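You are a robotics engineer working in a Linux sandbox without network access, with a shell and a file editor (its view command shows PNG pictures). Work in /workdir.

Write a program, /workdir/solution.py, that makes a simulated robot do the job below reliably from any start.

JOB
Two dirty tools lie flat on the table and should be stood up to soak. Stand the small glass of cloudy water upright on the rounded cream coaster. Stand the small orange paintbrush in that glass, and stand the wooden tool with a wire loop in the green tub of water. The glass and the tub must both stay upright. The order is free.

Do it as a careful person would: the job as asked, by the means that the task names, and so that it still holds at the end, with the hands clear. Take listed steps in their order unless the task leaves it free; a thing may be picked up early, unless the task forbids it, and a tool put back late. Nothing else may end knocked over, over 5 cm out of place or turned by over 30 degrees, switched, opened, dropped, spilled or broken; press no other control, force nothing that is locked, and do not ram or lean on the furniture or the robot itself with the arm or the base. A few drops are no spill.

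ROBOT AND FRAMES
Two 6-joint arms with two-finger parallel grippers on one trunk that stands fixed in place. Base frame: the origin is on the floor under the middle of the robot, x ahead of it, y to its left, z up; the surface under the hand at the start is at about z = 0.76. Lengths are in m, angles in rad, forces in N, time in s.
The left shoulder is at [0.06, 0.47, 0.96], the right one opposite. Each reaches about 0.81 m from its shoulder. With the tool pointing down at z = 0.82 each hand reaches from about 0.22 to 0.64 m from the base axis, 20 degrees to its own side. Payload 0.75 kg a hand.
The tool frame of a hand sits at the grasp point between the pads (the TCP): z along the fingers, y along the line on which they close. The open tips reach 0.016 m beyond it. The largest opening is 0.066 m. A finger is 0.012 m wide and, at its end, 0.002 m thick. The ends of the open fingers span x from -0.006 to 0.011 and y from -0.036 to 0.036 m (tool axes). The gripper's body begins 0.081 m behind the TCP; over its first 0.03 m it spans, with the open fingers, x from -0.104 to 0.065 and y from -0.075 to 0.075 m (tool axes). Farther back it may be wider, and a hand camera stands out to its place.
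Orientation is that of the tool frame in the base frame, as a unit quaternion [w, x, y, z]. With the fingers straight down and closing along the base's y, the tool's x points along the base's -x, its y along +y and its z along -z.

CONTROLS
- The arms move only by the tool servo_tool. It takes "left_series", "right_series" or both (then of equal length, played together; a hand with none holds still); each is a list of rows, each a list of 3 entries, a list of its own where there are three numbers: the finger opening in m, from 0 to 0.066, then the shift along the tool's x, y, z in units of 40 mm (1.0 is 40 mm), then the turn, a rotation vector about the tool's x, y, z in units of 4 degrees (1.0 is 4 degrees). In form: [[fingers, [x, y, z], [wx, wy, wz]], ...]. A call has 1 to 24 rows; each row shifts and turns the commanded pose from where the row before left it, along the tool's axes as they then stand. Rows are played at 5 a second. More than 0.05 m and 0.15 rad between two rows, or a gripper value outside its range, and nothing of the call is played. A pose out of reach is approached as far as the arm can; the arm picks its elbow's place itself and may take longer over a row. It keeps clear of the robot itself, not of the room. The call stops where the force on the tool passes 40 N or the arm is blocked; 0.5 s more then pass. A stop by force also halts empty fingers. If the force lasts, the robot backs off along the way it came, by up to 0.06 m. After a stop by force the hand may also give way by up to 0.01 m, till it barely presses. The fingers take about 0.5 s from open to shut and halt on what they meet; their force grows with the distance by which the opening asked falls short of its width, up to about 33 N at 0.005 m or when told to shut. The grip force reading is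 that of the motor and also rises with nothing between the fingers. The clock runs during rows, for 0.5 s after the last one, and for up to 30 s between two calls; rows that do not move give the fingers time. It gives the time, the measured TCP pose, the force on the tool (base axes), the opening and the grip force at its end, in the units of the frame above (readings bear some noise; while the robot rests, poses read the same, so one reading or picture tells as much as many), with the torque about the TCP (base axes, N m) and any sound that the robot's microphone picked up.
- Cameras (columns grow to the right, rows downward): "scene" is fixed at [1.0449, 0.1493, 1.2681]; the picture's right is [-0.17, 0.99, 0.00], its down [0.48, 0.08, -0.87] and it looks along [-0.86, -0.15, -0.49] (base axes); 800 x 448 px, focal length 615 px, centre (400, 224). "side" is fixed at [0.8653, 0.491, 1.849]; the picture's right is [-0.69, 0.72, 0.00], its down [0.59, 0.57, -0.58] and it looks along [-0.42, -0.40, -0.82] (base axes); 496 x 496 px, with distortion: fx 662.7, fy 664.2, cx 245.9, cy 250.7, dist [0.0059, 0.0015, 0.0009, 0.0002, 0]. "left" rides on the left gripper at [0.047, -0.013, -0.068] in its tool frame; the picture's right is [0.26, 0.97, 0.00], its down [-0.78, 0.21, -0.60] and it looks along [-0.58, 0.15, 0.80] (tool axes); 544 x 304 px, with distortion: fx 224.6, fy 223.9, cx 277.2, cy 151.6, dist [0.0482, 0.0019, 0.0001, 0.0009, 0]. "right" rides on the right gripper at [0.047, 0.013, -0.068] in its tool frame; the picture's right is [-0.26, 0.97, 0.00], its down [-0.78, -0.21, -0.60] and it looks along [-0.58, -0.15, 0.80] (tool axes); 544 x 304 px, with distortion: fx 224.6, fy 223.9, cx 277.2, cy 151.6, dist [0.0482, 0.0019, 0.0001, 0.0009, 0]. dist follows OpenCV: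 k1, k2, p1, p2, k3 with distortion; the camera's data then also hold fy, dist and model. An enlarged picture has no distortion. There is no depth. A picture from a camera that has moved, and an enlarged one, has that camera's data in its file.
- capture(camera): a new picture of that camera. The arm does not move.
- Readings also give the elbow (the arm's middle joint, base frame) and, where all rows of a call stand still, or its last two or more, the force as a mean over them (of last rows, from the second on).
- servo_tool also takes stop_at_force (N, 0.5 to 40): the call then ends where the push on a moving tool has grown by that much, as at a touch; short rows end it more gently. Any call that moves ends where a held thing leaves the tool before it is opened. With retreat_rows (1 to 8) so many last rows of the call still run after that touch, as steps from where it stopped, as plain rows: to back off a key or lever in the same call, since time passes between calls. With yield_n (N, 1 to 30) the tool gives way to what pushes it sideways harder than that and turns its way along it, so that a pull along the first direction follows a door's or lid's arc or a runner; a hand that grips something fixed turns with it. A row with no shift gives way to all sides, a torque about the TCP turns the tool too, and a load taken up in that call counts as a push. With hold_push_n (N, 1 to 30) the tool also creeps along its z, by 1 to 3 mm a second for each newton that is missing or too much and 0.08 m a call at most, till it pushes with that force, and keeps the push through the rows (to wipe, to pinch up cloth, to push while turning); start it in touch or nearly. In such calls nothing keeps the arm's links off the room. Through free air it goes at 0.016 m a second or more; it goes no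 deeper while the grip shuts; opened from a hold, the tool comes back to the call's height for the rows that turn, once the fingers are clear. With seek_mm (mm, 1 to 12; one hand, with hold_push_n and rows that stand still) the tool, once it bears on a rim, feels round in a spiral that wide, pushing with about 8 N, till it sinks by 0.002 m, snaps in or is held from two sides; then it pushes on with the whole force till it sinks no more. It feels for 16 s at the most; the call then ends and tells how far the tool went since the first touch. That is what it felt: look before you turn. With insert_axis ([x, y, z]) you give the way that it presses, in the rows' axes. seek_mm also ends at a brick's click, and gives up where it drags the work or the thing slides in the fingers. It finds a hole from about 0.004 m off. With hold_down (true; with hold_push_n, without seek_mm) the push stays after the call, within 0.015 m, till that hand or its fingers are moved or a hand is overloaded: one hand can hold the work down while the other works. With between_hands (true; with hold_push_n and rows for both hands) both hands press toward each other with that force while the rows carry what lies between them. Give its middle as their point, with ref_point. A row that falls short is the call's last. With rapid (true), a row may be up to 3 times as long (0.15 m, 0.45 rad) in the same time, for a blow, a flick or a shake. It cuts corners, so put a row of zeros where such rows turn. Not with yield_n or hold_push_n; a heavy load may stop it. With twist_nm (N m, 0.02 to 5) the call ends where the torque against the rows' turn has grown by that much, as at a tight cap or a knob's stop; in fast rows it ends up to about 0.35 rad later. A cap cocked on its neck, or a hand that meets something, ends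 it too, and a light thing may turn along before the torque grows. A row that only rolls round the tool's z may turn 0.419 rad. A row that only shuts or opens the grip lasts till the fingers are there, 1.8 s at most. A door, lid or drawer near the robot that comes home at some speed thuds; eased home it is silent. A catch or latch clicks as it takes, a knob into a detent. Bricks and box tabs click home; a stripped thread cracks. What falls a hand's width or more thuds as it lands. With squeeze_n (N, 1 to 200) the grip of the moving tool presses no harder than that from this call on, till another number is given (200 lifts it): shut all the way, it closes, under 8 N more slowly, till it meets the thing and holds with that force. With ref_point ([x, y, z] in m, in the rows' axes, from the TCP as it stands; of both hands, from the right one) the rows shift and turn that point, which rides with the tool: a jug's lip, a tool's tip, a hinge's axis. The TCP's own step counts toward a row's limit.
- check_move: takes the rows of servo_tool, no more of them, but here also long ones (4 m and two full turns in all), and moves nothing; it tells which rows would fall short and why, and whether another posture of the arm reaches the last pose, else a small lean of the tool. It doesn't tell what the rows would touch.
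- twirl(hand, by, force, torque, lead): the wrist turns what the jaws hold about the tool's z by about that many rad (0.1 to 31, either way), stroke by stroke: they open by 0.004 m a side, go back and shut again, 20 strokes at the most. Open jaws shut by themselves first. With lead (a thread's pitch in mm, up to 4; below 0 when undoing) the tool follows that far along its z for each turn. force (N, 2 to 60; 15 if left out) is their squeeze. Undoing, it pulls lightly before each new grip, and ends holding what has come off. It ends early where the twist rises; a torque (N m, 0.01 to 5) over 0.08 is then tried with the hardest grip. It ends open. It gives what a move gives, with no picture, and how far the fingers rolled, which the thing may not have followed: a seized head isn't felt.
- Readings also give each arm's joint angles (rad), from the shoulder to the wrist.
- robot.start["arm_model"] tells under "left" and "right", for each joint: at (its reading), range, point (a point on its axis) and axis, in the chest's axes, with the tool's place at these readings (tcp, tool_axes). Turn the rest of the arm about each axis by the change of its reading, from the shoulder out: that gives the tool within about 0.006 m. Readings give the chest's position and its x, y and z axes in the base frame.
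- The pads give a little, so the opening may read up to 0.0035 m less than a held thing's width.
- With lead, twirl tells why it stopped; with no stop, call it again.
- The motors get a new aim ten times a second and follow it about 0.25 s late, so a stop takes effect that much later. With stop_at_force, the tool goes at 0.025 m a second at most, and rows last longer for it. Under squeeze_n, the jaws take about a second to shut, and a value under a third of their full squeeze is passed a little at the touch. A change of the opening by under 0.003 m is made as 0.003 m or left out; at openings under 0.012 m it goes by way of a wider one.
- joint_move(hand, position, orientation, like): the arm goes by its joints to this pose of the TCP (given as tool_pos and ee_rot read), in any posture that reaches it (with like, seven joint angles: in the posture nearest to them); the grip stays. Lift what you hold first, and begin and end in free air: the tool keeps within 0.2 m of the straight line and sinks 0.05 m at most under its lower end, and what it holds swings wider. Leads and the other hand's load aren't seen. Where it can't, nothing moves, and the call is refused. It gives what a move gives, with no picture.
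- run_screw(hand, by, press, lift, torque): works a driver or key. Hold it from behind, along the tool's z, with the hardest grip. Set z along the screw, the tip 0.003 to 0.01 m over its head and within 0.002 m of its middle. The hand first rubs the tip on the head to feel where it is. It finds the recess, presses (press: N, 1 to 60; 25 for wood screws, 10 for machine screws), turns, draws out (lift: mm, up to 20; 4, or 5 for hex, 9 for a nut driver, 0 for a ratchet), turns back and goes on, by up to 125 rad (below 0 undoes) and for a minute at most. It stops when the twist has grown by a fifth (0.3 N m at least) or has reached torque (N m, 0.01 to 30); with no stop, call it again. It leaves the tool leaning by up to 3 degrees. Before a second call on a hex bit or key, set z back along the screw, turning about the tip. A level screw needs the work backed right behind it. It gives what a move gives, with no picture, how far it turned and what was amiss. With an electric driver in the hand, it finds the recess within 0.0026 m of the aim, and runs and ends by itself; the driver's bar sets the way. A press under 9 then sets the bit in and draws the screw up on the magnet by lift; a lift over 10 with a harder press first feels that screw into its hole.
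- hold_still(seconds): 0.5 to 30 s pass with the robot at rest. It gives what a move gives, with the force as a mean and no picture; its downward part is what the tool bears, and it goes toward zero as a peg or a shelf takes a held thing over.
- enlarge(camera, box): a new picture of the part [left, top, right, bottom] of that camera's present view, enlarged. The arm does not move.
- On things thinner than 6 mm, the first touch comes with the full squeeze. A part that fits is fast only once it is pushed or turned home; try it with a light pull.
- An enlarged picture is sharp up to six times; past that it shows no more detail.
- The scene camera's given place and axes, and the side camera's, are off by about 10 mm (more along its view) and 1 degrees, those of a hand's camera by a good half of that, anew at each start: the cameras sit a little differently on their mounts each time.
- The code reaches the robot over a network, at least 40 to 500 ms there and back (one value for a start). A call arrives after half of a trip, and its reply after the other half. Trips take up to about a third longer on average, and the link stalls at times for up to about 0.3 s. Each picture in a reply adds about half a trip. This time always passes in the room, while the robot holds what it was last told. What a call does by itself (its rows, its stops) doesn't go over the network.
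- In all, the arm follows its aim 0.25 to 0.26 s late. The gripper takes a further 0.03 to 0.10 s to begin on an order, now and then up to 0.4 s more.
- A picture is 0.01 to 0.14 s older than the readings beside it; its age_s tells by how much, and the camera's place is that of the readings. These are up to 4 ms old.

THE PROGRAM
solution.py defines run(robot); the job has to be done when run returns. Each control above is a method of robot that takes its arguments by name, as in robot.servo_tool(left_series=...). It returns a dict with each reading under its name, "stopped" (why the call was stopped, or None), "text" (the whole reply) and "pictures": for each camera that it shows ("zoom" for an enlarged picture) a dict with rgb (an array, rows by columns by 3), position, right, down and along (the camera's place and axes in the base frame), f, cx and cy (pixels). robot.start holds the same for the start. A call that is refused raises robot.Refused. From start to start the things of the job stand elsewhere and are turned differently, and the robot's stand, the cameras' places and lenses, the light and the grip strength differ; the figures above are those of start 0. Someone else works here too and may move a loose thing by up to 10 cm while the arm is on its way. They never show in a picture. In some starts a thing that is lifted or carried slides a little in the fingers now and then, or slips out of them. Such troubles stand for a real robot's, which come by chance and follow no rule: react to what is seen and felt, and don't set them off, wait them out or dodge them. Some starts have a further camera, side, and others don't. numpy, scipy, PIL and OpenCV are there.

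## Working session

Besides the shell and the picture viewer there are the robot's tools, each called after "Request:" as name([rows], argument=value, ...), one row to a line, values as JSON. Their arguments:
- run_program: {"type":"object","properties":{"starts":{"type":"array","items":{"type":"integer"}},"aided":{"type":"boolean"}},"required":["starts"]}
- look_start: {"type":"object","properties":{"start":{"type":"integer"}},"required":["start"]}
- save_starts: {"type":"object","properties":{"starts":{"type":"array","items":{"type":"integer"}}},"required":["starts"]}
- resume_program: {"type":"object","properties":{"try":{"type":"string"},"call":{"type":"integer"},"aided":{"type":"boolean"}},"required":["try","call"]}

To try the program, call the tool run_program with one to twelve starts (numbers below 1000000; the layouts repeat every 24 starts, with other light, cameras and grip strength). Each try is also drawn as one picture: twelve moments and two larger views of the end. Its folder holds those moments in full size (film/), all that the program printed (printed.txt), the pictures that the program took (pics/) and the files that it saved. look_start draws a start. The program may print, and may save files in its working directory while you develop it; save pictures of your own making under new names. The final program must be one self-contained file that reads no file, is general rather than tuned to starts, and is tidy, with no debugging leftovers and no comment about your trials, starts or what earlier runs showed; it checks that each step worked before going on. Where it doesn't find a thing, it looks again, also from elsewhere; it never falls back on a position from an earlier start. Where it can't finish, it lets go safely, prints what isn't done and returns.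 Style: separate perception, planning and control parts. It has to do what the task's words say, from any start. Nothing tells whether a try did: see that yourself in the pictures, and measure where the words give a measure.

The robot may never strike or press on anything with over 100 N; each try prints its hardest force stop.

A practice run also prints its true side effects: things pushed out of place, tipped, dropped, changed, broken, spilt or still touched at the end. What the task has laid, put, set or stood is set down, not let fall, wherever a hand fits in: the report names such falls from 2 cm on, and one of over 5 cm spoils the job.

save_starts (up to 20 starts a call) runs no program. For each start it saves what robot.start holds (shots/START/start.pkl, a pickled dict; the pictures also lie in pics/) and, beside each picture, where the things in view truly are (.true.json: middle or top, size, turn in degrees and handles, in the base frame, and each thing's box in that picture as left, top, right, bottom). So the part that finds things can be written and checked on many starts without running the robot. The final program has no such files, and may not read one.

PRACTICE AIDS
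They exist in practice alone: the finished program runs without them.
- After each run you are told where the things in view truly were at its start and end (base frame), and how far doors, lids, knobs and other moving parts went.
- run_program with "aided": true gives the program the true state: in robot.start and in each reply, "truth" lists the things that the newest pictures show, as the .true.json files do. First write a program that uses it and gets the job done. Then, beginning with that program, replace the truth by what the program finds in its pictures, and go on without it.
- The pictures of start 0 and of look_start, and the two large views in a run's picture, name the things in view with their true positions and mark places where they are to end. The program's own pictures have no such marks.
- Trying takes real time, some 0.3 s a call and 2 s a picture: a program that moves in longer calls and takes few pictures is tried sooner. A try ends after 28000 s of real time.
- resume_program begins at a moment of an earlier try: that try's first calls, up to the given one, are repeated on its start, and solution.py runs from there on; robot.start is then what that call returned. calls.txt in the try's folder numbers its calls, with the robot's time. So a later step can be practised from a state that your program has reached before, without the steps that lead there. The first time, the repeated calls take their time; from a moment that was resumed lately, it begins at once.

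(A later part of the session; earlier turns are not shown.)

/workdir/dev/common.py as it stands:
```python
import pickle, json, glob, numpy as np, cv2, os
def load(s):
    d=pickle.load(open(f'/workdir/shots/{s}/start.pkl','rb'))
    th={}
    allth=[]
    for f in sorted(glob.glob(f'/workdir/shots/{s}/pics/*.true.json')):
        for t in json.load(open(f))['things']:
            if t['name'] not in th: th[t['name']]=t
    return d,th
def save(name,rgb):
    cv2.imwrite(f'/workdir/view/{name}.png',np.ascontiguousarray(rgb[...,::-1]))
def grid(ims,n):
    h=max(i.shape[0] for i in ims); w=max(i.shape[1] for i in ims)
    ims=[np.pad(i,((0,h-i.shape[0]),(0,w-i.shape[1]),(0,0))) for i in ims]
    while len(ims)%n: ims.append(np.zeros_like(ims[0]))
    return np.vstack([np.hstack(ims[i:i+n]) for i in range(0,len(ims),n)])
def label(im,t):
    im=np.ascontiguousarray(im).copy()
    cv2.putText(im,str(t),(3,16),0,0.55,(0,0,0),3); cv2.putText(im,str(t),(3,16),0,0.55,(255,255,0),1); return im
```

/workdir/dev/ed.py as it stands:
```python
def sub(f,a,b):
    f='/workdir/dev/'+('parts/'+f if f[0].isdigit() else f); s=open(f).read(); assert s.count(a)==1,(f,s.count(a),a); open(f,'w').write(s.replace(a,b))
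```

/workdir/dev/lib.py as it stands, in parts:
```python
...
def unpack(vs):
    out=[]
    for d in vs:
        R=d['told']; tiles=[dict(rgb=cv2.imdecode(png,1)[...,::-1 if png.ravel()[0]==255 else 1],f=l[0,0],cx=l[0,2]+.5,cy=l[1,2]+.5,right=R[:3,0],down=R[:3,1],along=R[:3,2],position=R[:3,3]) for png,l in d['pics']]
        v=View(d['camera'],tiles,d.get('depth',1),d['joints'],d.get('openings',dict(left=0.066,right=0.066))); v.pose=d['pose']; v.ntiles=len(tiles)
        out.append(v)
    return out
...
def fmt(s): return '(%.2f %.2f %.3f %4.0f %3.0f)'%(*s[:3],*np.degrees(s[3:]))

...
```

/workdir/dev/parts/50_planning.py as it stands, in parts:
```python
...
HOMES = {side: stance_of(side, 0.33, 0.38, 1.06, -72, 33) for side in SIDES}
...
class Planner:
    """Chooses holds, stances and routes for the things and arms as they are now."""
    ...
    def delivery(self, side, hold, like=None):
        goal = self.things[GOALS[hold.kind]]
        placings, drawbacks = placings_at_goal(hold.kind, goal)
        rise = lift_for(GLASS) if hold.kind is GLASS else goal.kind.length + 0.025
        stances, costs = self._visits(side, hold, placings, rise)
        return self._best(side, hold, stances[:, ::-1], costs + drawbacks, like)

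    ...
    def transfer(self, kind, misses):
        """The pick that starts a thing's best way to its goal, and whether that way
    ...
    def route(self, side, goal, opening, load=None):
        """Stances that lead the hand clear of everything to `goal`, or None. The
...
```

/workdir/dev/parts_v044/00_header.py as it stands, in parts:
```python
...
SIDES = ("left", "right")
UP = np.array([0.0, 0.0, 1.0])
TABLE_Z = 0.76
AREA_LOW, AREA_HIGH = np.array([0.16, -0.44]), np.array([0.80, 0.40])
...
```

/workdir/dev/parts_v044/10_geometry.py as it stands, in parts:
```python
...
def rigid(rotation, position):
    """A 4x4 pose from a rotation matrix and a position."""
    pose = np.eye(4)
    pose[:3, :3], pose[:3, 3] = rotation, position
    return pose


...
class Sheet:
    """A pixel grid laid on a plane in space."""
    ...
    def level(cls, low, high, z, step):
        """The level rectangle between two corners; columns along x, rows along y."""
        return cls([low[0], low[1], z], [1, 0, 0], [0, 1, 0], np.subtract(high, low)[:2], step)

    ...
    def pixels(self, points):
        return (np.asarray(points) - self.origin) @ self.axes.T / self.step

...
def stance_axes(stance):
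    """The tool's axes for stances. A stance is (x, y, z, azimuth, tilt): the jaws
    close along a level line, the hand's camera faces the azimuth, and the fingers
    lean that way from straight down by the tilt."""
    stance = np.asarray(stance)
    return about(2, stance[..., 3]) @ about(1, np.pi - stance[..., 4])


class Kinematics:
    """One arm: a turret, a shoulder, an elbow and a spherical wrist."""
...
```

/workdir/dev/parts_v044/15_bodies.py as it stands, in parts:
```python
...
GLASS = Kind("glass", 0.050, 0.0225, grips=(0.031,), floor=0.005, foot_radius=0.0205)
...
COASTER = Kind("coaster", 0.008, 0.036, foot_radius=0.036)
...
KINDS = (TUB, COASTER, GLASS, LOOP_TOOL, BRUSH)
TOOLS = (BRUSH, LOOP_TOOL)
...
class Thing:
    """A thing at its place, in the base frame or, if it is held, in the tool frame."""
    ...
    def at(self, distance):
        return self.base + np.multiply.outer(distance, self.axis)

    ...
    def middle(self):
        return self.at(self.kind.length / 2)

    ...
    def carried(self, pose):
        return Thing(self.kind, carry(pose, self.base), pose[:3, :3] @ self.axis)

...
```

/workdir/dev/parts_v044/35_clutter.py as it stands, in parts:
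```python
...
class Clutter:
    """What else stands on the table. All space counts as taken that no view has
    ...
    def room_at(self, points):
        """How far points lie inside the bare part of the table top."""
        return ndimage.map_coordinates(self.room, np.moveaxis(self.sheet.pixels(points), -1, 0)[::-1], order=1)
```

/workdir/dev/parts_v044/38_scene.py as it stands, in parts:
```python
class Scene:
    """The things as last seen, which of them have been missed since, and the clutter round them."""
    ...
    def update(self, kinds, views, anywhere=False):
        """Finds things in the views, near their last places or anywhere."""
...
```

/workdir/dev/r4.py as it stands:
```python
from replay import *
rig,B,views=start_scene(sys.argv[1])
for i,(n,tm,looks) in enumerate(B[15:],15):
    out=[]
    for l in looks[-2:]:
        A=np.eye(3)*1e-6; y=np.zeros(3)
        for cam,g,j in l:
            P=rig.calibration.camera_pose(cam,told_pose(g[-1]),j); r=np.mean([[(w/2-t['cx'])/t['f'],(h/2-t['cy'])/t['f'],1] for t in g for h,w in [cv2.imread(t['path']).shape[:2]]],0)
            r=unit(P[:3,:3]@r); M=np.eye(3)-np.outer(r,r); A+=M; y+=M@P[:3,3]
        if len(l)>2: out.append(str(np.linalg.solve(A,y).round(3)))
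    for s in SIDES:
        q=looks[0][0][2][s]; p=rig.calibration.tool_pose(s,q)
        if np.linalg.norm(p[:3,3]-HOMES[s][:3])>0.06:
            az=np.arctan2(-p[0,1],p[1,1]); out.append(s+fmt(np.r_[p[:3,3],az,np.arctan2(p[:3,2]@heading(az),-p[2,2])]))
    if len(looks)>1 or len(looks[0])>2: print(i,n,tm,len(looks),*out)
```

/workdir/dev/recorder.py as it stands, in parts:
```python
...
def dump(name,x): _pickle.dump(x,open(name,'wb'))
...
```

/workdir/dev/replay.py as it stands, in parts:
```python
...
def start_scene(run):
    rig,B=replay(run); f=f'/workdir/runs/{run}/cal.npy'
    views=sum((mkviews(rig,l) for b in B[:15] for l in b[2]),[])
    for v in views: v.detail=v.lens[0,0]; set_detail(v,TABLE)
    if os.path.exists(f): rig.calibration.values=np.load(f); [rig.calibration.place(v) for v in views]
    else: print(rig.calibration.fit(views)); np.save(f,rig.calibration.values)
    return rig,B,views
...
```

```bash
cd /workdir/dev; export OMP_NUM_THREADS=1 OPENBLAS_NUM_THREADS=1; (python3 r4.py 049_start282 > /tmp/a.txt 2>&1 &  python3 r4.py 049_start285 > /tmp/b.txt 2>&1; wait); cat /tmp/a.txt; echo; cat /tmp/b.txt; cat parts/15_bodies.py parts/35_clutter.py
```

```text
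['scene', 'side', 'left', 'left', 'left', 'left', 'left', 'left', 'left', 'right', 'right', 'right', 'right', 'right', 'right', 'right']
15 102 151.4 1 [0.407 0.046 0.784] left(0.41 0.05 0.851  -75   4)
16 108 155.1 1 [0.407 0.046 0.784] left(0.41 0.05 0.837  -75   4)
17 119 168.5 1 [0.407 0.044 0.816] left(0.41 0.05 0.828  -75   4)
18 125 172.1 1 [0.358 0.03  0.803] left(0.40 0.04 0.831  -75   4)
19 132 178.1 1 [0.307 0.023 0.801] left(0.30 0.03 0.832  -75   4)
20 149 201.0 5 [ 0.281 -0.045  0.765] [0.526 0.019 0.762]
21 172 225.0 1 [ 0.285 -0.05   0.768] left(0.32 -0.05 0.831  168  -8)
22 178 229.9 1 [ 0.287 -0.049  0.766] left(0.32 -0.05 0.795  168  -8)
23 192 244.8 1 [ 0.288 -0.047  0.799] left(0.32 -0.05 0.811  169  -8)
24 199 254.2 1 [0.533 0.2   0.864] left(0.54 0.20 0.948 -139 -64)
25 210 265.9 2 [0.523 0.191 0.823] [0.52  0.189 0.882] left(0.54 0.20 0.864 -137 -64)
26 227 287.2 6 [0.52  0.184 0.817] [0.526 0.021 0.761]
27 255 317.1 1 [0.527 0.014 0.762] right(0.49 0.00 0.825   29  32)
28 264 330.7 5 [0.52  0.184 0.817] [0.46  0.068 0.762]
29 287 356.6 1 [0.464 0.072 0.761] left(0.46 0.07 0.830 -145  -8)
30 293 361.7 1 [0.466 0.073 0.761] left(0.46 0.07 0.791 -145  -8)
31 307 376.9 1 [0.466 0.073 0.796] left(0.47 0.07 0.813 -145  -8)
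32 313 386.0 1 [0.412 0.061 0.803] left(0.41 0.06 0.817 -117  -7)
33 330 412.9 5 [0.52  0.184 0.816] [0.411 0.06  0.758]
34 353 433.7 1 [0.411 0.062 0.758] left(0.43 0.09 0.834   62  -8)
35 359 439.4 1 [0.412 0.063 0.759] left(0.42 0.09 0.794   62  -8)
36 370 457.3 1 [0.41  0.061 0.797] left(0.42 0.08 0.815   63  -8)
37 376 465.4 1 [0.318 0.028 0.866] left(0.32 0.04 0.922   28  59)
38 389 484.7 6 [0.316 0.036 0.889] [ 0.498 -0.007  0.762]

['scene', 'side', 'left', 'left', 'left', 'left', 'left', 'left', 'left', 'right', 'right', 'right', 'right', 'right', 'right', 'right']
15 106 128.0 1 [ 0.57  -0.102  0.786] right(0.55 -0.11 0.852   30  18)
16 112 131.7 1 [ 0.57  -0.102  0.786] right(0.56 -0.11 0.833   30  18)
17 123 143.9 1 [ 0.57  -0.103  0.818] right(0.57 -0.10 0.829   30  18)
18 130 152.6 1 [0.352 0.037 0.809] right(0.38 0.01 0.835   30  18)
19 137 158.0 1 [0.315 0.064 0.804] right(0.31 0.06 0.833   30  17)
20 157 183.5 5 [ 0.344 -0.168  0.772] [ 0.437 -0.064  0.762]
21 179 197.5 1 [ 0.437 -0.071  0.758] right(0.41 -0.10 0.835   49   8)
22 185 201.6 1 [ 0.437 -0.071  0.758] right(0.42 -0.09 0.797   49   8)
23 197 213.2 1 [ 0.437 -0.073  0.794] right(0.42 -0.09 0.813   49   8)
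24 210 238.9 6 [0.285 0.036 0.884] [ 0.513 -0.016  0.719]
39 346 382.8 1 [ 0.343 -0.18   0.762] right(0.37 -0.21 0.837  128  -0)
40 352 387.4 1 [ 0.344 -0.179  0.761] right(0.37 -0.21 0.798  128  -0)
41 367 401.6 1 [ 0.344 -0.176  0.802] right(0.36 -0.21 0.817  128   0)
42 378 419.5 7 [0.285 0.035 0.884] [ 0.514 -0.011  0.716]
57 518 572.0 1 [ 0.344 -0.144  0.759] right(0.34 -0.18 0.837   85  -0)
58 524 576.8 1 [ 0.345 -0.143  0.758] right(0.34 -0.18 0.798   84   0)
59 538 589.9 1 [ 0.346 -0.145  0.799] right(0.34 -0.18 0.818   84   0)
60 545 601.6 1 [ 0.373 -0.093  0.803] right(0.34 -0.07 0.817  -31  -2)
61 564 628.1 6 [0.285 0.036 0.884] [ 0.514 -0.01   0.715]
76 701 761.0 1 [ 0.378 -0.082  0.761] left(0.32 -0.06 0.831  -29  16)
77 707 765.0 1 [ 0.379 -0.08   0.76 ] left(0.33 -0.06 0.794  -29  16)
78 720 777.0 2 [ 0.381 -0.079  0.802] [ 0.339 -0.07   0.822] left(0.34 -0.07 0.822  -28  16)
79 737 796.0 7 [0.286 0.036 0.884] [ 0.514 -0.01   0.714]
94 878 932.2 1 [ 0.358 -0.102  0.761] left(0.30 -0.08 0.832  -33  16)
95 884 936.4 1 [ 0.358 -0.099  0.76 ] left(0.31 -0.08 0.794  -33  16)
96 897 948.7 1 [ 0.358 -0.097  0.801] left(0.32 -0.08 0.819  -33  16)
97 904 960.4 1 [0.545 0.106 0.867] left(0.56 0.09 0.958   93 -38)
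98 912 964.2 1 [0.545 0.108 0.869] left(0.56 0.10 0.959   89 -45)
99 920 971.2 3 [0.563 0.102 0.878] [ 0.507 -0.002  0.713] left(0.56 0.10 0.875   89 -46)
100 952 996.2 7 [0.286 0.036 0.884] [ 0.514 -0.011  0.714]
# =============================================================================
# The things and the robot's own shape
# =============================================================================

@dataclass(frozen=True)
class Kind:
    """A thing of the job, seen as a cylinder. A vessel's axis runs up from its foot,
    a tool's from its dirty end to the end of its handle."""
    name: str
    length: float
    radius: float
    grips: tuple = ()       # where along the axis it may be held
    floor: float = 0.0      # a vessel's inner floor over its foot
    foot_radius: float = 0.0


GLASS = Kind("glass", 0.050, 0.0225, grips=(0.031,), floor=0.005, foot_radius=0.0205)
TUB = Kind("tub", 0.065, 0.045, floor=0.004, foot_radius=0.039)
COASTER = Kind("coaster", 0.008, 0.036, foot_radius=0.036)
BRUSH = Kind("paintbrush", 0.087, 0.0027, grips=(0.072, 0.050))
LOOP_TOOL = Kind("wire loop tool", 0.144, 0.006, grips=(0.115, 0.078))
KINDS = (TUB, COASTER, GLASS, LOOP_TOOL, BRUSH)
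TOOLS = (BRUSH, LOOP_TOOL)
WALL = 0.002
GOALS = {GLASS: COASTER, LOOP_TOOL: TUB, BRUSH: GLASS}


@dataclass
class Thing:
    """A thing at its place, in the base frame or, if it is held, in the tool frame."""
    kind: Kind
    base: np.ndarray
    axis: np.ndarray

    @classmethod
    def between(cls, start, end, radius):
        """A plain cylinder."""
        return cls(Kind("cylinder", np.linalg.norm(end - start), radius), start, unit(end - start))

    def at(self, distance):
        return self.base + np.multiply.outer(distance, self.axis)

    @property
    def middle(self):
        return self.at(self.kind.length / 2)

    @property
    def is_standing(self):
        return self.axis[2] > 0.4

    @property
    def is_raised_tool(self):
        """Whether this is a tool that doesn't lie flat on the table."""
        return self.kind in TOOLS and self.middle[2] > TABLE_Z + self.kind.radius + 0.002

    def is_like(self, other):
        return bool(other) and np.linalg.norm(self.base - other.base) < 0.01 and self.axis @ other.axis > 0.95

    def carried(self, pose):
        return Thing(self.kind, carry(pose, self.base), pose[:3, :3] @ self.axis)

    def distance(self, points):
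        offset = points - self.middle
        along = offset @ self.axis
        across = np.sqrt(np.maximum(np.einsum("...i,...i", offset, offset) - along ** 2, 0))
        return box_distance(across - self.kind.radius, abs(along) - self.kind.length / 2)

    def surface(self):
        """Points on the cylinder."""
        first = unit(np.cross(self.axis, np.eye(3)[np.argmin(abs(self.axis))]))
        slim = self.kind in TOOLS
        hoop = ring(self.kind.radius, 0, 3 if slim else 12) @ [first, np.cross(self.axis, first), self.axis]
        return (self.at(np.linspace(0, self.kind.length, 7 if slim else 2))[:, None] + hoop).reshape(-1, 3)


def box_distance(*beyond):
    """The signed distance from a box, given how far a point lies beyond each pair of faces."""
    beyond = np.array(beyond)
    return np.linalg.norm(np.maximum(beyond, 0), axis=0) + np.minimum(beyond.max(0), 0)


# Parts of a hand, each between two cross-sections (z, x from, x to, y from, y to).
LINK_RADIUS = 0.035
FINGERTIP, FINGERTIP_HALF_WIDTH = 0.016, 0.005
FINGER_PARTS = [((FINGERTIP, -0.005, 0.005, 0, 0.002), (-0.040, -0.027, 0.027, 0, 0.024)),
                ((-0.040, -0.027, 0.027, 0, 0.024), (-0.081, -0.020, 0.020, 0, 0.028))]
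BODY_PARTS = [((-0.078, -0.025, 0.025, -0.076, 0.076), (-0.112, -0.035, 0.035, -0.076, 0.076)),
              ((-0.112, -0.032, 0.032, -0.03, 0.03), (-0.235, -0.035, 0.035, -0.035, 0.035)),
              ((-0.096, -0.102, -0.055, -0.025, 0.025), (-0.150, -0.108, -0.03, -0.025, 0.025)),
              ((-0.066, 0.035, 0.06, -0.028, 0.028), (-0.096, 0.03, 0.068, -0.028, 0.028))]


def part_points(part, spacing):
    """Points along the outlines of a part's cross-sections, at most `spacing` apart."""
    ends = np.array(part)
    points = []
    for z, x0, x1, y0, y1 in np.linspace(*ends, 1 + int(np.ceil(np.ptp(ends[:, 0]) / spacing))):
        xs, ys = (np.linspace(a, b, 1 + int(np.ceil((b - a) / spacing))) for a, b in ((x0, x1), (y0, y1)))
        points += [(x, y, z) for x in xs for y in ys if x in (x0, x1) or y in (y0, y1)]
    return np.array(points)


def finger_points(opening, spacing):
    """The points of each part of both fingers."""
    return [(part_points(part, spacing) + [0, opening / 2, 0]) * [1, sign, 1]
            for part in FINGER_PARTS for sign in (1, -1)]


def body_points(spacing):
    """The points of each other part of a hand."""
    return [part_points(part, spacing) for part in BODY_PARTS]
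# =============================================================================
# Perception: the scene as a whole
# =============================================================================

class Clutter:
    """What else stands on the table. All space counts as taken that no view has
    looked through onto the table's speckle."""

    CELL, TALLEST = 0.008, 0.15
    LEVELS = np.arange(0, 2 * TALLEST, CELL)
    SLAB_FRONT, SLAB_TOP = 0.17, 0.83

    def __init__(self, views, things):
        fine = Sheet.level(AREA_LOW, AREA_HIGH, TABLE_Z, 0.001)
        self.sheet = Sheet.level(AREA_LOW, AREA_HIGH, TABLE_Z, self.CELL)
        cells, levels = self.sheet.grid(), self.LEVELS
        patterns = [view.speckle(fine)[0] for view in views]
        total = sum(patterns)
        free = np.zeros((len(levels),) + cells.shape[:2], bool)
        for view, pattern in zip(views, patterns):
            bare = self._bare(pattern, total - pattern)
            eye = view.pose[:3, 3]
            for layer, level in zip(free, levels[levels < self.TALLEST]):
                beyond = eye + (cells - eye) * (eye[2] - TABLE_Z) / (eye[2] - TABLE_Z - level)
                layer |= cv2.remap(bare, fine.pixels(beyond).astype(np.float32), None, cv2.INTER_NEAREST) > 0
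        top = np.zeros(cells.shape[:2], np.uint8)
        outline = cv2.boxPoints(cv2.minAreaRect(np.argwhere(ndimage.binary_opening(free[0], iterations=2))[:, ::-1]))
        cv2.fillConvexPoly(top, np.round(outline).astype(np.int32), 1)
        covered = (top > 0) & ~free[0]
        for thing in things:
            covered &= thing.distance(cells) > 0.02
        covered = ndimage.binary_opening(covered, np.ones((3, 3)))
        taken = np.logical_and.accumulate(~free, 0) & covered & (levels < self.TALLEST)[:, None, None]
        self.field = (ndimage.distance_transform_edt(~taken) - 0.5) * self.CELL
        self.room = ndimage.distance_transform_edt(np.pad((top > 0) & ~covered, 1))[1:-1, 1:-1] * self.CELL

    @staticmethod
    def _bare(pattern, others):
        power = blur(pattern * pattern, 4)
        agreement = blur(pattern * others, 4) / np.sqrt(power * blur(others * others, 4) + 1e-9)
        alike = agreement > 0.6
        typical = np.percentile(power[alike], 60) if alike.any() else 0
        return ndimage.binary_erosion(alike & (power > 0.15 * typical), np.ones((11, 11))).astype(np.uint8)

    def level_under(self, tool):
        """Clutter that a tool has fallen onto ends under that tool, there and nearby."""
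        points = self.sheet.grid() + np.multiply.outer(self.LEVELS, UP)[:, None, None]
        top = tool.surface()[:, 2].min() - 2 * self.CELL
        self.field = np.maximum(self.field, np.minimum(0.06 - tool.distance(points), points[..., 2] - top))

    def distance(self, points):
        """From points to the clutter or to the slab that the arms stand on."""
        cols, rows = np.moveaxis(self.sheet.pixels(points), -1, 0)
        height = (points[..., 2] - TABLE_Z) / self.CELL
        clutter = ndimage.map_coordinates(self.field, [height, rows, cols], order=1, mode="nearest")
        return np.minimum(clutter, box_distance(points[..., 0] - self.SLAB_FRONT, points[..., 2] - self.SLAB_TOP))

    def room_at(self, points):
        """How far points lie inside the bare part of the table top."""
        return ndimage.map_coordinates(self.room, np.moveaxis(self.sheet.pixels(points), -1, 0)[::-1], order=1)
```

```bash
cd /workdir/dev; cat > u3.py <<'P'
import pickle,glob,numpy as np
from lib import *
for f in sorted(glob.glob('/workdir/runs/*/data.pkl')):
    try: d=pickle.load(open(f,'rb'))
    except Exception as e: continue
    if 'events' not in d or 'trace' not in d: continue
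    for i,e in enumerate(d['events']):
        n,r=e[0],e[-1]
        if r.get('stopped') and 'left the tool' in r['stopped']:
            s='left' if '(left hand' in r['stopped'] else 'right'
            R=Rotation.from_quat(np.roll(r[s+'_ee_rot'],-1)).as_matrix(); p=np.array(r[s+'_tool_pos'])
            prev=d['events'][i-1][-1]; w=prev[s+'_gripper_width']
            name='small glass' if w>0.03 else 'wire loop tool' if w>0.007 else 'small paintbrush'
            tr=[(m,x) for m,t,x in d['trace'] if x['name']==name]
            bef=[x for m,x in tr if m<n]; aft=[x for m,x in tr if n+3<m<n+25]
            b=bef[-1]; a=aft[0] if aft else None
            R0=Rotation.from_quat(np.roll(prev[s+'_ee_rot'],-1)).as_matrix(); p0=np.array(prev[s+'_tool_pos'])
            c=p+R@R0.T@(np.array(b['centre'])-p0)
            az=np.degrees(np.arctan2(R[1,2],R[0,2])); tilt=np.degrees(np.arccos(-R[2,2]))
            if a:
                dd=np.array(a['centre'])-c
                print(f.split('/')[3][:13].ljust(13),name[-6:],s[0],'row',r['stopped'].split()[3].rjust(2),'from',c.round(3),'z-az %4.0f tilt %2.0f'%(az,tilt),'moved %3.0f mm toward %4.0f'%(1e3*np.hypot(*dd[:2]),np.degrees(np.arctan2(dd[1],dd[0]))),'z',a['centre'][2],'tilt',a['tilt'],'v',((p-p0)*100).round(0))
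            else: print(f.split('/')[3],name,'gone',c.round(3),az,tilt)
P
python3 u3.py
```

```text
012_start5    p tool r row  8 from [ 0.246 -0.137  0.801] z-az  110 tilt  9 moved  28 mm toward    1 z 0.765 tilt 150 v [ 0. -0.  4.]
012_start5    p tool r row  8 from [ 0.27  -0.138  0.798] z-az  113 tilt 10 moved  22 mm toward -162 z 0.765 tilt 30 v [ 0. -0.  3.]
015_start18   tbrush r row  9 from [ 0.41  -0.112  0.793] z-az -159 tilt  7 moved   3 mm toward  -87 z 0.762 tilt 0 v [-0. -0.  3.]
015_start21   p tool l row  9 from [ 0.349 -0.052  0.795] z-az   -9 tilt  8 moved   4 mm toward -140 z 0.765 tilt 30 v [-0.  0.  3.]
015_start22    glass l row  1 from [0.593 0.042 0.786] z-az  -51 tilt 27 moved   0 mm toward  103 z 0.785 tilt 0 v [ 0. -0.  0.]
015_start22   p tool r row  7 from [ 0.33  -0.027  0.805] z-az   87 tilt  3 moved  44 mm toward  -77 z 0.765 tilt 30 v [-0. 10. -0.]
016_start121  tbrush r row 19 from [ 0.351 -0.138  0.838] z-az -171 tilt 29 moved  42 mm toward -111 z 0.762 tilt 120 v [-10.   1.   5.]
018_start129  tbrush r row  5 from [ 0.485 -0.273  0.814] z-az  -11 tilt  5 moved  26 mm toward   46 z 0.762 tilt 120 v [-1.  0.  1.]
018_start131  p tool r row 17 from [ 0.399 -0.109  0.832] z-az -150 tilt 21 moved  17 mm toward  163 z 0.765 tilt 150 v [-6. -2.  3.]
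019_start134   glass r row  7 from [0.316 0.145 0.799] z-az  169 tilt  4 moved   3 mm toward -147 z 0.793 tilt 0 v [0. 0. 1.]
020_start140  tbrush l row 10 from [0.373 0.001 0.795] z-az -105 tilt  8 moved  12 mm toward -177 z 0.762 tilt 120 v [-0. -0.  3.]
020_start144  p tool l row  5 from [ 0.42  -0.051  0.856] z-az  -76 tilt 16 moved  22 mm toward   26 z 0.765 tilt 150 v [0. 1. 5.]
021_start148   glass r row 13 from [0.424 0.027 0.824] z-az   56 tilt 19 moved  19 mm toward  -34 z 0.785 tilt 0 v [-8.  6.  1.]
021_start155  p tool r row  9 from [ 0.431 -0.15   0.845] z-az  -68 tilt 21 moved  18 mm toward  -25 z 0.765 tilt 30 v [ 0. -3.  4.]
022_start158  tbrush r row  5 from [0.302 0.002 0.879] z-az  154 tilt 36 moved  91 mm toward  167 z 0.762 tilt 60 v [-2.  3. -0.]
022_start158  p tool r row  5 from [0.493 0.181 0.827] z-az  139 tilt 26 moved   2 mm toward    6 z 0.813 tilt 42 v [-0. -0.  2.]
027_start246  p tool l row  9 from [ 0.327 -0.028  0.875] z-az  -78 tilt 31 moved  41 mm toward  -91 z 0.765 tilt 30 v [ 3. -1.  8.]
027_start246  tbrush l row  3 from [0.365 0.247 0.819] z-az   48 tilt  2 moved   1 mm toward   41 z 0.775 tilt 111 v [ 0. -0.  1.]
028_start171  p tool l row  5 from [ 0.298 -0.045  0.851] z-az -149 tilt  2 moved  27 mm toward  -99 z 0.765 tilt 150 v [-0. -0.  4.]
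039_start129   glass r row  7 from [ 0.548 -0.195  0.808] z-az   19 tilt  6 moved   2 mm toward   41 z 0.785 tilt 0 v [ 0. -0.  2.]
039_start161  tbrush r row 14 from [ 0.43  -0.055  0.888] z-az  105 tilt 40 moved  13 mm toward  -18 z 0.762 tilt 60 v [-7. 14. 10.]
039_start161  tbrush r row 11 from [ 0.478 -0.027  0.835] z-az   72 tilt 33 moved   8 mm toward   69 z 0.762 tilt 120 v [4. 2. 4.]
039_start272  p tool l row  6 from [ 0.31  -0.05   0.869] z-az -116 tilt  5 moved  56 mm toward   21 z 0.765 tilt 30 v [-0.  1.  6.]
047_start281  p tool l row  7 from [0.276 0.047 0.896] z-az  -88 tilt  6 moved  25 mm toward  126 z 0.765 tilt 30 v [2. 2. 9.]
048_start276  p tool l row 10 from [0.539 0.149 0.801] z-az  -71 tilt  8 moved  10 mm toward   37 z 0.766 tilt 90 v [0. 0. 4.]
```

```bash
cd /workdir/dev; export OMP_NUM_THREADS=1 OPENBLAS_NUM_THREADS=1; ls -d ../runs/*start262; cat ../runs/*start262/printed.txt; ls ../shots/262 | head -2; cat r5.py; sed -n 195,212p ../runs/049_start285/calls.txt | tr '\n' ';'; cat > u4.py <<'P'
from replay import *
import pickle
run=sys.argv[1]
rig,B,views=start_scene(run); S=Scene(views)
pickle.dump((rig.kinematics,S.clutter,{k.name:(t.base,t.axis) for k,t in S.things.items()}),open(f'sc_{run}.pkl','wb'))
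xs=np.arange(0.16,0.5,0.008)
for y in (-0.2,0.0): print('room',y,[round(float(S.clutter.room_at(np.array([[x,y,TABLE_Z]]))[0]),3) for x in xs[:14]])
S.things[GLASS]=Thing(GLASS,S.things[COASTER].at(0.008),UP)
for kind in TOOLS:
    P=Planner(rig.kinematics,S.clutter,S.things,HOMES); v,rel=P.transfer(kind,[])
    P=Planner(rig.kinematics,S.clutter,S.things,dict(HOMES,**{v.side:v.stances[2]})); d=P.delivery(v.side,v.hold)
    print(kind.name,v.side,rel,v.cost,fmt(v.stances[1]),'->',fmt(d.stances[0]))
    r=P.route(v.side,d.stances[0],0.005,v.hold)
    for s in r[::3]:
        t=v.hold.carried(rigid(stance_axes(s),s[:3])); print('   ',fmt(s),t.middle.round(3),t.axis.round(2))
P
python3 u4.py 049_start285
```

```text
../runs/029_start262
Trying again: the paintbrush is not where it was.
Trying again: the right arm stopped: stopped in row 19 (right hand): the held thing left the tool; the commanded pose is now the measured one.
Trying again: the right arm stopped: stopped in row 16 (right hand): the held thing left the tool; the commanded pose is now the measured one.
Not done: the paintbrush was not seen standing on or in the glass.
pics
start.pkl
from replay import *
rig,B,views=start_scene(sys.argv[1]); ims=[]
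for a in sys.argv[2:]:
    b,_,k=a.partition('.'); vs=mkviews(rig,B[int(b)][2][int(k or 0)])
    ims+=[label(fit_to(u8(v.image),310,250),a+v.camera) for v in vs]+[np.zeros((9,9,3),np.uint8)]*(len(rig.lenses)-len(vs))
save('r1',grid(ims,len(rig.lenses)))
195 210.5 s servo_tool;196 213.1 s servo_tool;197 213.2 s enlarge;198 213.3 s enlarge;199 213.5 s enlarge;200 213.6 s enlarge;201 218.1 s servo_tool;202 222.0 s servo_tool;203 224.4 s servo_tool;204 226.8 s servo_tool;205 231.4 s servo_tool;206 235.8 s servo_tool;207 237.2 s servo_tool;208 238.0 s joint_move;209 238.8 s servo_tool;210 238.9 s enlarge;211 239.1 s enlarge;212 239.2 s enlarge;room -0.2 [0.0, 0.0, 0.0, 0.0, 0.0, 0.0, 0.0, 0.0, 0.0, 0.0, 0.0, 0.008, 0.016, 0.024]
room 0.0 [0.0, 0.0, 0.0, 0.0, 0.0, 0.0, 0.0, 0.0, 0.0, 0.0, 0.0, 0.008, 0.016, 0.024]
paintbrush right False 1.0487900899181202 (0.42 -0.09 0.777   49   8) -> (0.30 0.07 0.924  -60 -59)
    (0.41 -0.09 0.821   46   6) [ 0.434 -0.07   0.806] [-0.7  -0.72  0.04]
    (0.40 -0.10 0.834   35  -1) [ 0.419 -0.088  0.816] [-0.81 -0.57  0.15]
    (0.37 -0.11 0.851   25  -7) [ 0.398 -0.099  0.83 ] [-0.88 -0.4   0.26]
    (0.35 -0.11 0.870   14 -14) [ 0.373 -0.102  0.846] [-0.9  -0.22  0.37]
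    (0.33 -0.10 0.891    3 -20) [ 0.346 -0.096  0.865] [-0.88 -0.05  0.47]
    (0.30 -0.08 0.910   -7 -27) [ 0.322 -0.081  0.881] [-0.81  0.11  0.57]
    (0.29 -0.05 0.909  -18 -33) [ 0.301 -0.057  0.879] [-0.71  0.24  0.66]
    (0.28 -0.02 0.910  -29 -40) [ 0.288 -0.026  0.878] [-0.58  0.33  0.74]
    (0.28 0.01 0.914  -40 -47) [0.284 0.009 0.881] [-0.44  0.37  0.82]
    (0.29 0.05 0.919  -51 -54) [0.29  0.045 0.886] [-0.3   0.37  0.88]
    (0.30 0.07 0.924  -60 -59) [0.303 0.074 0.891] [-0.2   0.34  0.92]
wire loop tool right True 2.374418296354343 (0.37 -0.21 0.776  127   0) -> (0.51 0.15 0.954   -0 -52)Traceback (most recent call last):
  File "/workdir/dev/u4.py", line 14, in <module>
    for s in r[::3]:
             ~^^^^^
TypeError: 'NoneType' object is not subscriptable
```

```bash
cd /workdir/dev; export OMP_NUM_THREADS=1 OPENBLAS_NUM_THREADS=1; (python3 u4.py 049_start282 > /tmp/a.txt 2>&1 &  python3 u4.py 029_start262 > /tmp/b.txt 2>&1; wait); cat /tmp/a.txt /tmp/b.txt | cut -c1-150; python3 r4.py 029_start262 | head -30; cat lib.py | head -30
```

```text
room -0.2 [0.0, 0.0, 0.0, 0.0, 0.008, 0.016, 0.024, 0.024, 0.024, 0.024, 0.024, 0.024, 0.024, 0.024]
room 0.0 [0.0, 0.0, 0.0, 0.0, 0.008, 0.016, 0.024, 0.032, 0.04, 0.048, 0.056, 0.064, 0.072, 0.08]
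paintbrush right True 4.771211500476088 (0.52 0.02 0.776   27  32) -> (0.28 0.03 0.882    0 148)
Traceback (most recent call last):
  File "/workdir/dev/u4.py", line 14, in <module>
    for s in r[::3]:
             ~^^^^^
TypeError: 'NoneType' object is not subscriptable
room -0.2 [0.0, 0.0, 0.0, 0.0, 0.008, 0.016, 0.016, 0.016, 0.016, 0.016, 0.016, 0.016, 0.016, 0.016]
room 0.0 [0.0, 0.0, 0.0, 0.0, 0.008, 0.016, 0.024, 0.032, 0.04, 0.048, 0.056, 0.064, 0.072, 0.08]
paintbrush right False 1.0858192603810704 (0.43 -0.04 0.777  156  -8) -> (0.24 -0.04 0.924  150  59)
    (0.42 -0.04 0.821  153  -6) [ 0.451 -0.056  0.806] [-0.89  0.45  0.04]
    (0.40 -0.04 0.835  143   1) [ 0.424 -0.057  0.817] [-0.79  0.59  0.16]
    (0.38 -0.03 0.852  133   8) [ 0.401 -0.051  0.831] [-0.66  0.7   0.27]
    (0.37 -0.02 0.872  124  14) [ 0.385 -0.039  0.848] [-0.51  0.77  0.38]
    (0.37 -0.00 0.894  114  21) [ 0.377 -0.023  0.867] [-0.35  0.8   0.49]
    (0.36 0.01 0.910  111  28) [ 0.368 -0.008  0.881] [-0.28  0.76  0.59]
    (0.34 0.01 0.909  120  35) [ 0.341 -0.001  0.878] [-0.36  0.63  0.69]
    (0.30 0.00 0.912  129  43) [ 0.31  -0.003  0.879] [-0.4   0.49  0.78]
    (0.27 -0.01 0.916  139  50) [ 0.276 -0.013  0.883] [-0.4   0.35  0.85]
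    (0.24 -0.03 0.923  148  58) [ 0.242 -0.033  0.89 ] [-0.35  0.22  0.91]
wire loop tool right True 2.3257966216067105 (0.34 -0.16 0.776   98   0) -> (0.53 0.12 0.967  210 -67)
    (0.35 -0.17 0.821  101  -2) [ 0.343 -0.125  0.809] [ 0.19 -0.98  0.03]
    (0.37 -0.18 0.837  110  -7) [ 0.36  -0.14   0.821] [ 0.35 -0.93  0.13]
    (0.40 -0.19 0.854  120 -13) [ 0.384 -0.154  0.835] [ 0.48 -0.84  0.23]
    (0.44 -0.19 0.874  129 -19) [ 0.413 -0.163  0.85 ] [ 0.6  -0.73  0.32]
    (0.47 -0.19 0.895  139 -24) [ 0.447 -0.168  0.868] [ 0.68 -0.6   0.41]
    (0.51 -0.18 0.918  148 -30) [ 0.485 -0.166  0.888] [ 0.73 -0.46  0.5 ]
    (0.54 -0.16 0.934  157 -35) [ 0.513 -0.152  0.901] [ 0.75 -0.32  0.58]
    (0.55 -0.13 0.937  165 -40) [ 0.523 -0.122  0.901] [ 0.74 -0.2   0.64]
    (0.55 -0.09 0.940  173 -45) [ 0.531 -0.087  0.903] [ 0.7  -0.08  0.71]
    (0.56 -0.05 0.945  181 -50) [ 0.536 -0.047  0.905] [0.64 0.02 0.77]
    (0.55 -0.00 0.950  190 -55) [ 0.538 -0.004  0.909] [0.57 0.1  0.82]
    (0.55 0.05 0.956  198 -60) [0.535 0.043 0.914] [0.48 0.15 0.86]
    (0.54 0.10 0.963  206 -65) [0.527 0.092 0.92 ] [0.39 0.19 0.9 ]
15 102 167.4 1 [0.585 0.044 0.793] left(0.56 0.06 0.851  -45  25)
16 108 173.2 1 [0.585 0.045 0.793] left(0.57 0.05 0.831  -45  25)
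17 117 186.4 2 [0.589 0.044 0.822] [0.587 0.045 0.828] left(0.59 0.05 0.830  -45  25)
18 128 201.9 1 [ 0.309 -0.047  0.804] left(0.34 -0.05 0.835  -30  22)
19 135 213.4 1 [ 0.26  -0.045  0.81 ] left(0.25 -0.04 0.852  -15  24)
20 155 244.1 5 [ 0.341 -0.121  0.762] [ 0.46  -0.055  0.761]
21 178 271.7 1 [ 0.456 -0.05   0.763] right(0.43 -0.04 0.836  158  -8)
22 184 278.2 1 [ 0.456 -0.049  0.763] right(0.43 -0.04 0.799  157  -8)
23 193 294.0 5 [ 0.343 -0.117  0.766] [ 0.405 -0.039  0.762]
24 216 321.5 1 [ 0.399 -0.035  0.762] right(0.37 -0.02 0.836  158  -9)
25 222 328.0 1 [ 0.399 -0.035  0.763] right(0.38 -0.03 0.799  158  -8)
26 237 347.0 1 [ 0.398 -0.034  0.805] right(0.38 -0.03 0.818  158  -8)
27 247 368.5 6 [ 0.241 -0.041  0.896] [ 0.486 -0.011  0.775]
42 381 555.4 1 [ 0.343 -0.122  0.761] right(0.34 -0.16 0.839   98  -0)
43 387 561.9 1 [ 0.344 -0.123  0.76 ] right(0.34 -0.16 0.800   98   1)
44 404 582.8 1 [ 0.343 -0.124  0.797] right(0.35 -0.16 0.815   99  -0)
45 414 604.6 7 [ 0.241 -0.041  0.896] [ 0.489 -0.01   0.781]
60 552 794.0 1 [ 0.377 -0.082  0.761] right(0.35 -0.11 0.838   52   1)
61 558 800.3 1 [ 0.378 -0.082  0.76 ] right(0.35 -0.11 0.798   52   0)
62 575 821.2 1 [ 0.375 -0.085  0.794] right(0.35 -0.11 0.813   53   0)
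63 581 831.5 1 [ 0.404 -0.034  0.8  ] right(0.37 -0.02 0.818  -14   1)
64 602 864.9 6 [ 0.241 -0.042  0.896] [ 0.488 -0.012  0.78 ]
79 737 1054.3 1 [ 0.408 -0.023  0.76 ] left(0.36 -0.02 0.836  -15   8)
80 743 1060.7 1 [ 0.407 -0.022  0.759] left(0.37 -0.02 0.797  -17   8)
81 757 1078.5 1 [ 0.41  -0.026  0.8  ] left(0.37 -0.02 0.818  -16   8)
82 764 1090.1 1 [0.473 0.07  0.866] left(0.46 0.05 0.954   61 -46)
83 776 1105.5 2 [0.478 0.071 0.817] [ 0.461 -0.022  0.794] left(0.47 0.06 0.876   62 -49)
84 802 1136.8 7 [ 0.241 -0.041  0.895] [ 0.489 -0.011  0.78 ]
import glob
exec(''.join(open(f).read()+'\n\n' for f in sorted(glob.glob('/workdir/dev/parts/*.py'))))
from common import *
def stance_pose(s): return rigid(stance_axes(s),s[:3])
def pose_of(P): 
    R=np.array([P['right'],P['down'],P['along']]).T
    return rigid(Rotation.from_matrix(R).as_matrix(),P['position'])
def undist(P):
    if 'dist' not in P: return P
    K=np.array([[P['f'],0,P['cx']-.5],[0,P['fy'],P['cy']-.5],[0,0,1]]); f=P['f']*1.03
    K2=np.array([[f,0,P['cx']-.5],[0,f,P['cy']-.5],[0,0,1]])
    return dict(P,rgb=cv2.undistort(P['rgb'],K,np.array(P['dist']),None,K2),f=f)
def tool_of(r,h):
    q=r[h+'_ee_rot']; return rigid(Rotation.from_quat(q[1:]+q[:1]).as_matrix(),r[h+'_tool_pos'])
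def unpack(vs):
    out=[]
    for d in vs:
        R=d['told']; tiles=[dict(rgb=cv2.imdecode(png,1)[...,::-1 if png.ravel()[0]==255 else 1],f=l[0,0],cx=l[0,2]+.5,cy=l[1,2]+.5,right=R[:3,0],down=R[:3,1],along=R[:3,2],position=R[:3,3]) for png,l in d['pics']]
        v=View(d['camera'],tiles,d.get('depth',1),d['joints'],d.get('openings',dict(left=0.066,right=0.066))); v.pose=d['pose']; v.ntiles=len(tiles)
        out.append(v)
    return out
def calib_of(D):
    st=D['start']; c=Calibration({s:Kinematics(st['arm_model'][s],st['chest position']) for s in SIDES},st['pictures']); c.values=D['values'].copy(); return c
def u8(x): return np.clip(x,0,255).astype(np.uint8)
def fit_to(im,w,h):
    k=min(w/im.shape[1],h/im.shape[0]); return cv2.resize(im,None,fx=k,fy=k,interpolation=cv2.INTER_AREA)
def latest(s,name='views.pkl'): return sorted(glob.glob(f'/workdir/runs/*_start{s}/{name}'))[-1]
def loadviews(s):
    D=pickle.load(open(latest(s),'rb')); return unpack(D['views']),D
def flat(v,sheet):
```

```bash
cd /workdir/dev; cat p3.py; ls ../runs/*/data.pkl | sed 's/.*runs\///; s/\/data.pkl//' | tr '\n' ' '; df -h /workdir | tail -1
```

```text
from lib import *
import time,sys
rng=np.random.default_rng(int(sys.argv[1])); H=HOMES
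LAY=[]
for s in range(24):
    d,T=load(s); LAY.append((d,T,np.array(T['clear parts tray']['centre'][:2]),true_things(T)))
def gap(a,b): return b.distance(np.r_[a.surface(),a.at(np.linspace(0,a.kind.length,12))]).min()
print('true gaps',np.round(sorted(min(gap(th[a],th[b]) for a in KINDS for b in KINDS if a is not b) for _,_,_,th in LAY)[:5],3),
      'clutter',np.round(sorted(min(fake_clutter(T).distance(th[a].surface()).min() for a in KINDS) for _,T,_,th in LAY)[:5],3)) if sys.argv[1]=='0' else 0
t0=time.time(); n=0
while time.time()-t0<520:
    d,T,o,_=LAY[rng.integers(24)]; c=fake_clutter(T); things={}
    for kind in KINDS:
        for _ in range(200):
            _,_,o2,th=LAY[rng.integers(24)]; m=th[kind].middle.copy(); m[:2]+=o-o2+rng.normal(size=2)*0.02
            ax=heading(rng.uniform(0,2*np.pi)) if kind in TOOLS else UP; t=Thing(kind,m-ax*kind.length/2,ax)
            if c.distance(t.surface()).min()>0.005 and all(gap(t,u)>0.025 for u in things.values()) and 0.225<m[0]<0.65 and m[1]>-0.32: things[kind]=t; break
    if len(things)<5: continue
    n+=1; start=dict(things); K={h:Kinematics(d['arm_model'][h],d['chest position']) for h in SIDES}; out=[]; bad=False
    todo=[GLASS,LOOP_TOOL,BRUSH]
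    for leg in range(8):
        if not todo: break
        ch=[]
        for kind in todo:
            if kind is BRUSH and GLASS in todo: continue
            v,rel=Planner(K,c,things,dict(H)).transfer(kind)
            if v: ch.append((v.cost-100*(kind is GLASS),kind,v,rel))
            if v and kind is GLASS: break
        if not ch: out.append('NONE '+str([k.name[:5] for k in todo])); bad=True; break
        _,kind,v,rel=min(ch,key=lambda a:a[0])
        r0=Planner(K,c,things,dict(H)).route(v.side,v.stances[0],opening_for(kind))
        P=Planner(K,c,things,{**H,v.side:v.stances[2]}); w=P.set_down(v.side,v.hold) if rel else P.delivery(v.side,v.hold)
        r1=P.route(v.side,w.stances[0],2*kind.radius,v.hold)
        out.append('%s%s%s%.1f'%(kind.name[0],v.side[0],'~' if rel else '',v.cost)+(' NOROUTE0' if r0 is None else '')+(' NOROUTE1' if r1 is None else '')); bad|=r0 is None or r1 is None or v.cost>6
        things[kind]=v.hold.carried(stance_pose(w.stances[1]))
        if not rel: todo.remove(kind)
    if bad or todo: print(n,*out,{k.name[:3]:(*t.middle[:2].round(2).tolist(),*([int(np.degrees(np.arctan2(*t.axis[1::-1])))] if k in TOOLS else [])) for k,t in start.items()},flush=True); pickle.dump((d['arm_model'],d['chest position'],T,[(k.name,t.base,t.axis) for k,t in start.items()]),open(f'p3_{sys.argv[1]}_{n}.pkl','wb'))
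print('layouts',n)
008_start3 009_start0 009_start1 009_start2 009_start4 009_start5 009_start6 010_start0 010_start1 010_start2 010_start4 012_start12 012_start13 012_start20 012_start5 012_start7 012_start8 014_start10 014_start11 014_start14 014_start9 015_start15 015_start16 015_start17 015_start18 015_start19 015_start21 015_start22 015_start23 016_start120 016_start121 016_start122 016_start123 016_start124 016_start125 016_start126 016_start127 016_start128 016_start129 018_start125 018_start129 018_start130 018_start131 018_start132 018_start133 018_start134 018_start15 019_start133 019_start134 019_start135 019_start136 020_start137 020_start138 020_start139 020_start140 020_start141 020_start142 020_start143 020_start144 020_start145 020_start146 021_start147 021_start148 021_start149 021_start150 021_start151 021_start152 021_start153 021_start154 021_start155 021_start156 022_start157 022_start158 022_start159 022_start160 022_start161 022_start162 022_start163 022_start164 022_start165 022_start166 026_start246 027_start246 028_start167 028_start168 028_start169 028_start170 028_start171 028_start241 028_start245 028_start246 033_start272 039_start129 039_start132 039_start161 039_start272 046_start281 047_start281 048_start276 048_start278 048_start281 /dev/vda        252G   21G   61G  26% /
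```

```bash
cd /workdir/dev; export OMP_NUM_THREADS=1 OPENBLAS_NUM_THREADS=1; cp -r parts parts_v049; python3 - <<'P'
from ed import sub
sub('35_clutter.py','''        self.room = ndimage.distance_transform_edt(np.pad((top > 0) & ~covered, 1))[1:-1, 1:-1] * self.CELL
''','''        self.to_edge, self.room = (ndimage.distance_transform_edt(np.pad(area, 1))[1:-1, 1:-1] * self.CELL
                                   for area in (top > 0, (top > 0) & ~covered))
''')
sub('35_clutter.py','''        """How far points lie inside the bare part of the table top."""
        return ndimage.map_coordinates(self.room, np.moveaxis(self.sheet.pixels(points), -1, 0)[::-1], order=1)
''','''        """How far points lie inside the bare part of the table top."""
        return self._read(self.room, points)

    def to_edge_at(self, points):
        """How far points lie inside the table's edge."""
        return self._read(self.to_edge, points)

    def _read(self, chart, points):
        return ndimage.map_coordinates(chart, np.moveaxis(self.sheet.pixels(points), -1, 0)[::-1], order=1)
''')
P
mkdir -p scenes; cat > mk_scenes.py <<'P'
from lib import *
import sys
runs={}
for f in sorted(glob.glob('/workdir/runs/*/data.pkl')):
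    r=f.split('/')[3]
    if r[:3] in('018','019','020','021','022','028'): runs[int(r.split('start')[1])%24]=f
for lay in range(int(sys.argv[1]),24,2):
    D=pickle.load(open(runs[lay],'rb')); views=unpack(D['looks'][0]['views'])
    S=Scene(views); st=D['start']
    pickle.dump((st['arm_model'],st['chest position'],{k:v for k,v in S.clutter.__dict__.items() if k!='sheet'},{k.name:(t.base,t.axis) for k,t in S.things.items()}),open(f'scenes/{lay}.pkl','wb'))
    print(lay,runs[lay],S.lost,flush=True)
P
cat >> lib.py <<'P'
def scene_of(lay):
    am,ch,cl,th=pickle.load(open(f'/workdir/dev/scenes/{lay}.pkl','rb'))
    c=Clutter.__new__(Clutter); c.__dict__.update(cl); c.sheet=Sheet.level(AREA_LOW,AREA_HIGH,TABLE_Z,c.CELL)
    return {h:Kinematics(am[h],ch) for h in SIDES},c,{k:Thing(k,*th[k.name]) for k in KINDS}
P
(python3 mk_scenes.py 0 > /tmp/a.txt 2>&1 & python3 mk_scenes.py 1 > /tmp/b.txt 2>&1; wait); cat /tmp/a.txt /tmp/b.txt | cut -c1-100
```

```text
0 /workdir/runs/028_start168/data.pkl set()
2 /workdir/runs/028_start170/data.pkl set()
4 /workdir/runs/021_start148/data.pkl set()
6 /workdir/runs/028_start246/data.pkl set()
8 /workdir/runs/021_start152/data.pkl set()
10 /workdir/runs/021_start154/data.pkl set()
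12 /workdir/runs/021_start156/data.pkl set()
14 /workdir/runs/022_start158/data.pkl set()
16 /workdir/runs/022_start160/data.pkl set()
18 /workdir/runs/022_start162/data.pkl set()
20 /workdir/runs/022_start164/data.pkl set()
22 /workdir/runs/022_start166/data.pkl set()
1 /workdir/runs/028_start241/data.pkl set()
3 /workdir/runs/028_start171/data.pkl set()
5 /workdir/runs/028_start245/data.pkl set()
7 /workdir/runs/021_start151/data.pkl set()
9 /workdir/runs/021_start153/data.pkl set()
11 /workdir/runs/021_start155/data.pkl set()
13 /workdir/runs/022_start157/data.pkl set()
15 /workdir/runs/022_start159/data.pkl set()
17 /workdir/runs/022_start161/data.pkl set()
19 /workdir/runs/022_start163/data.pkl set()
21 /workdir/runs/022_start165/data.pkl set()
23 /workdir/runs/028_start167/data.pkl set()
```

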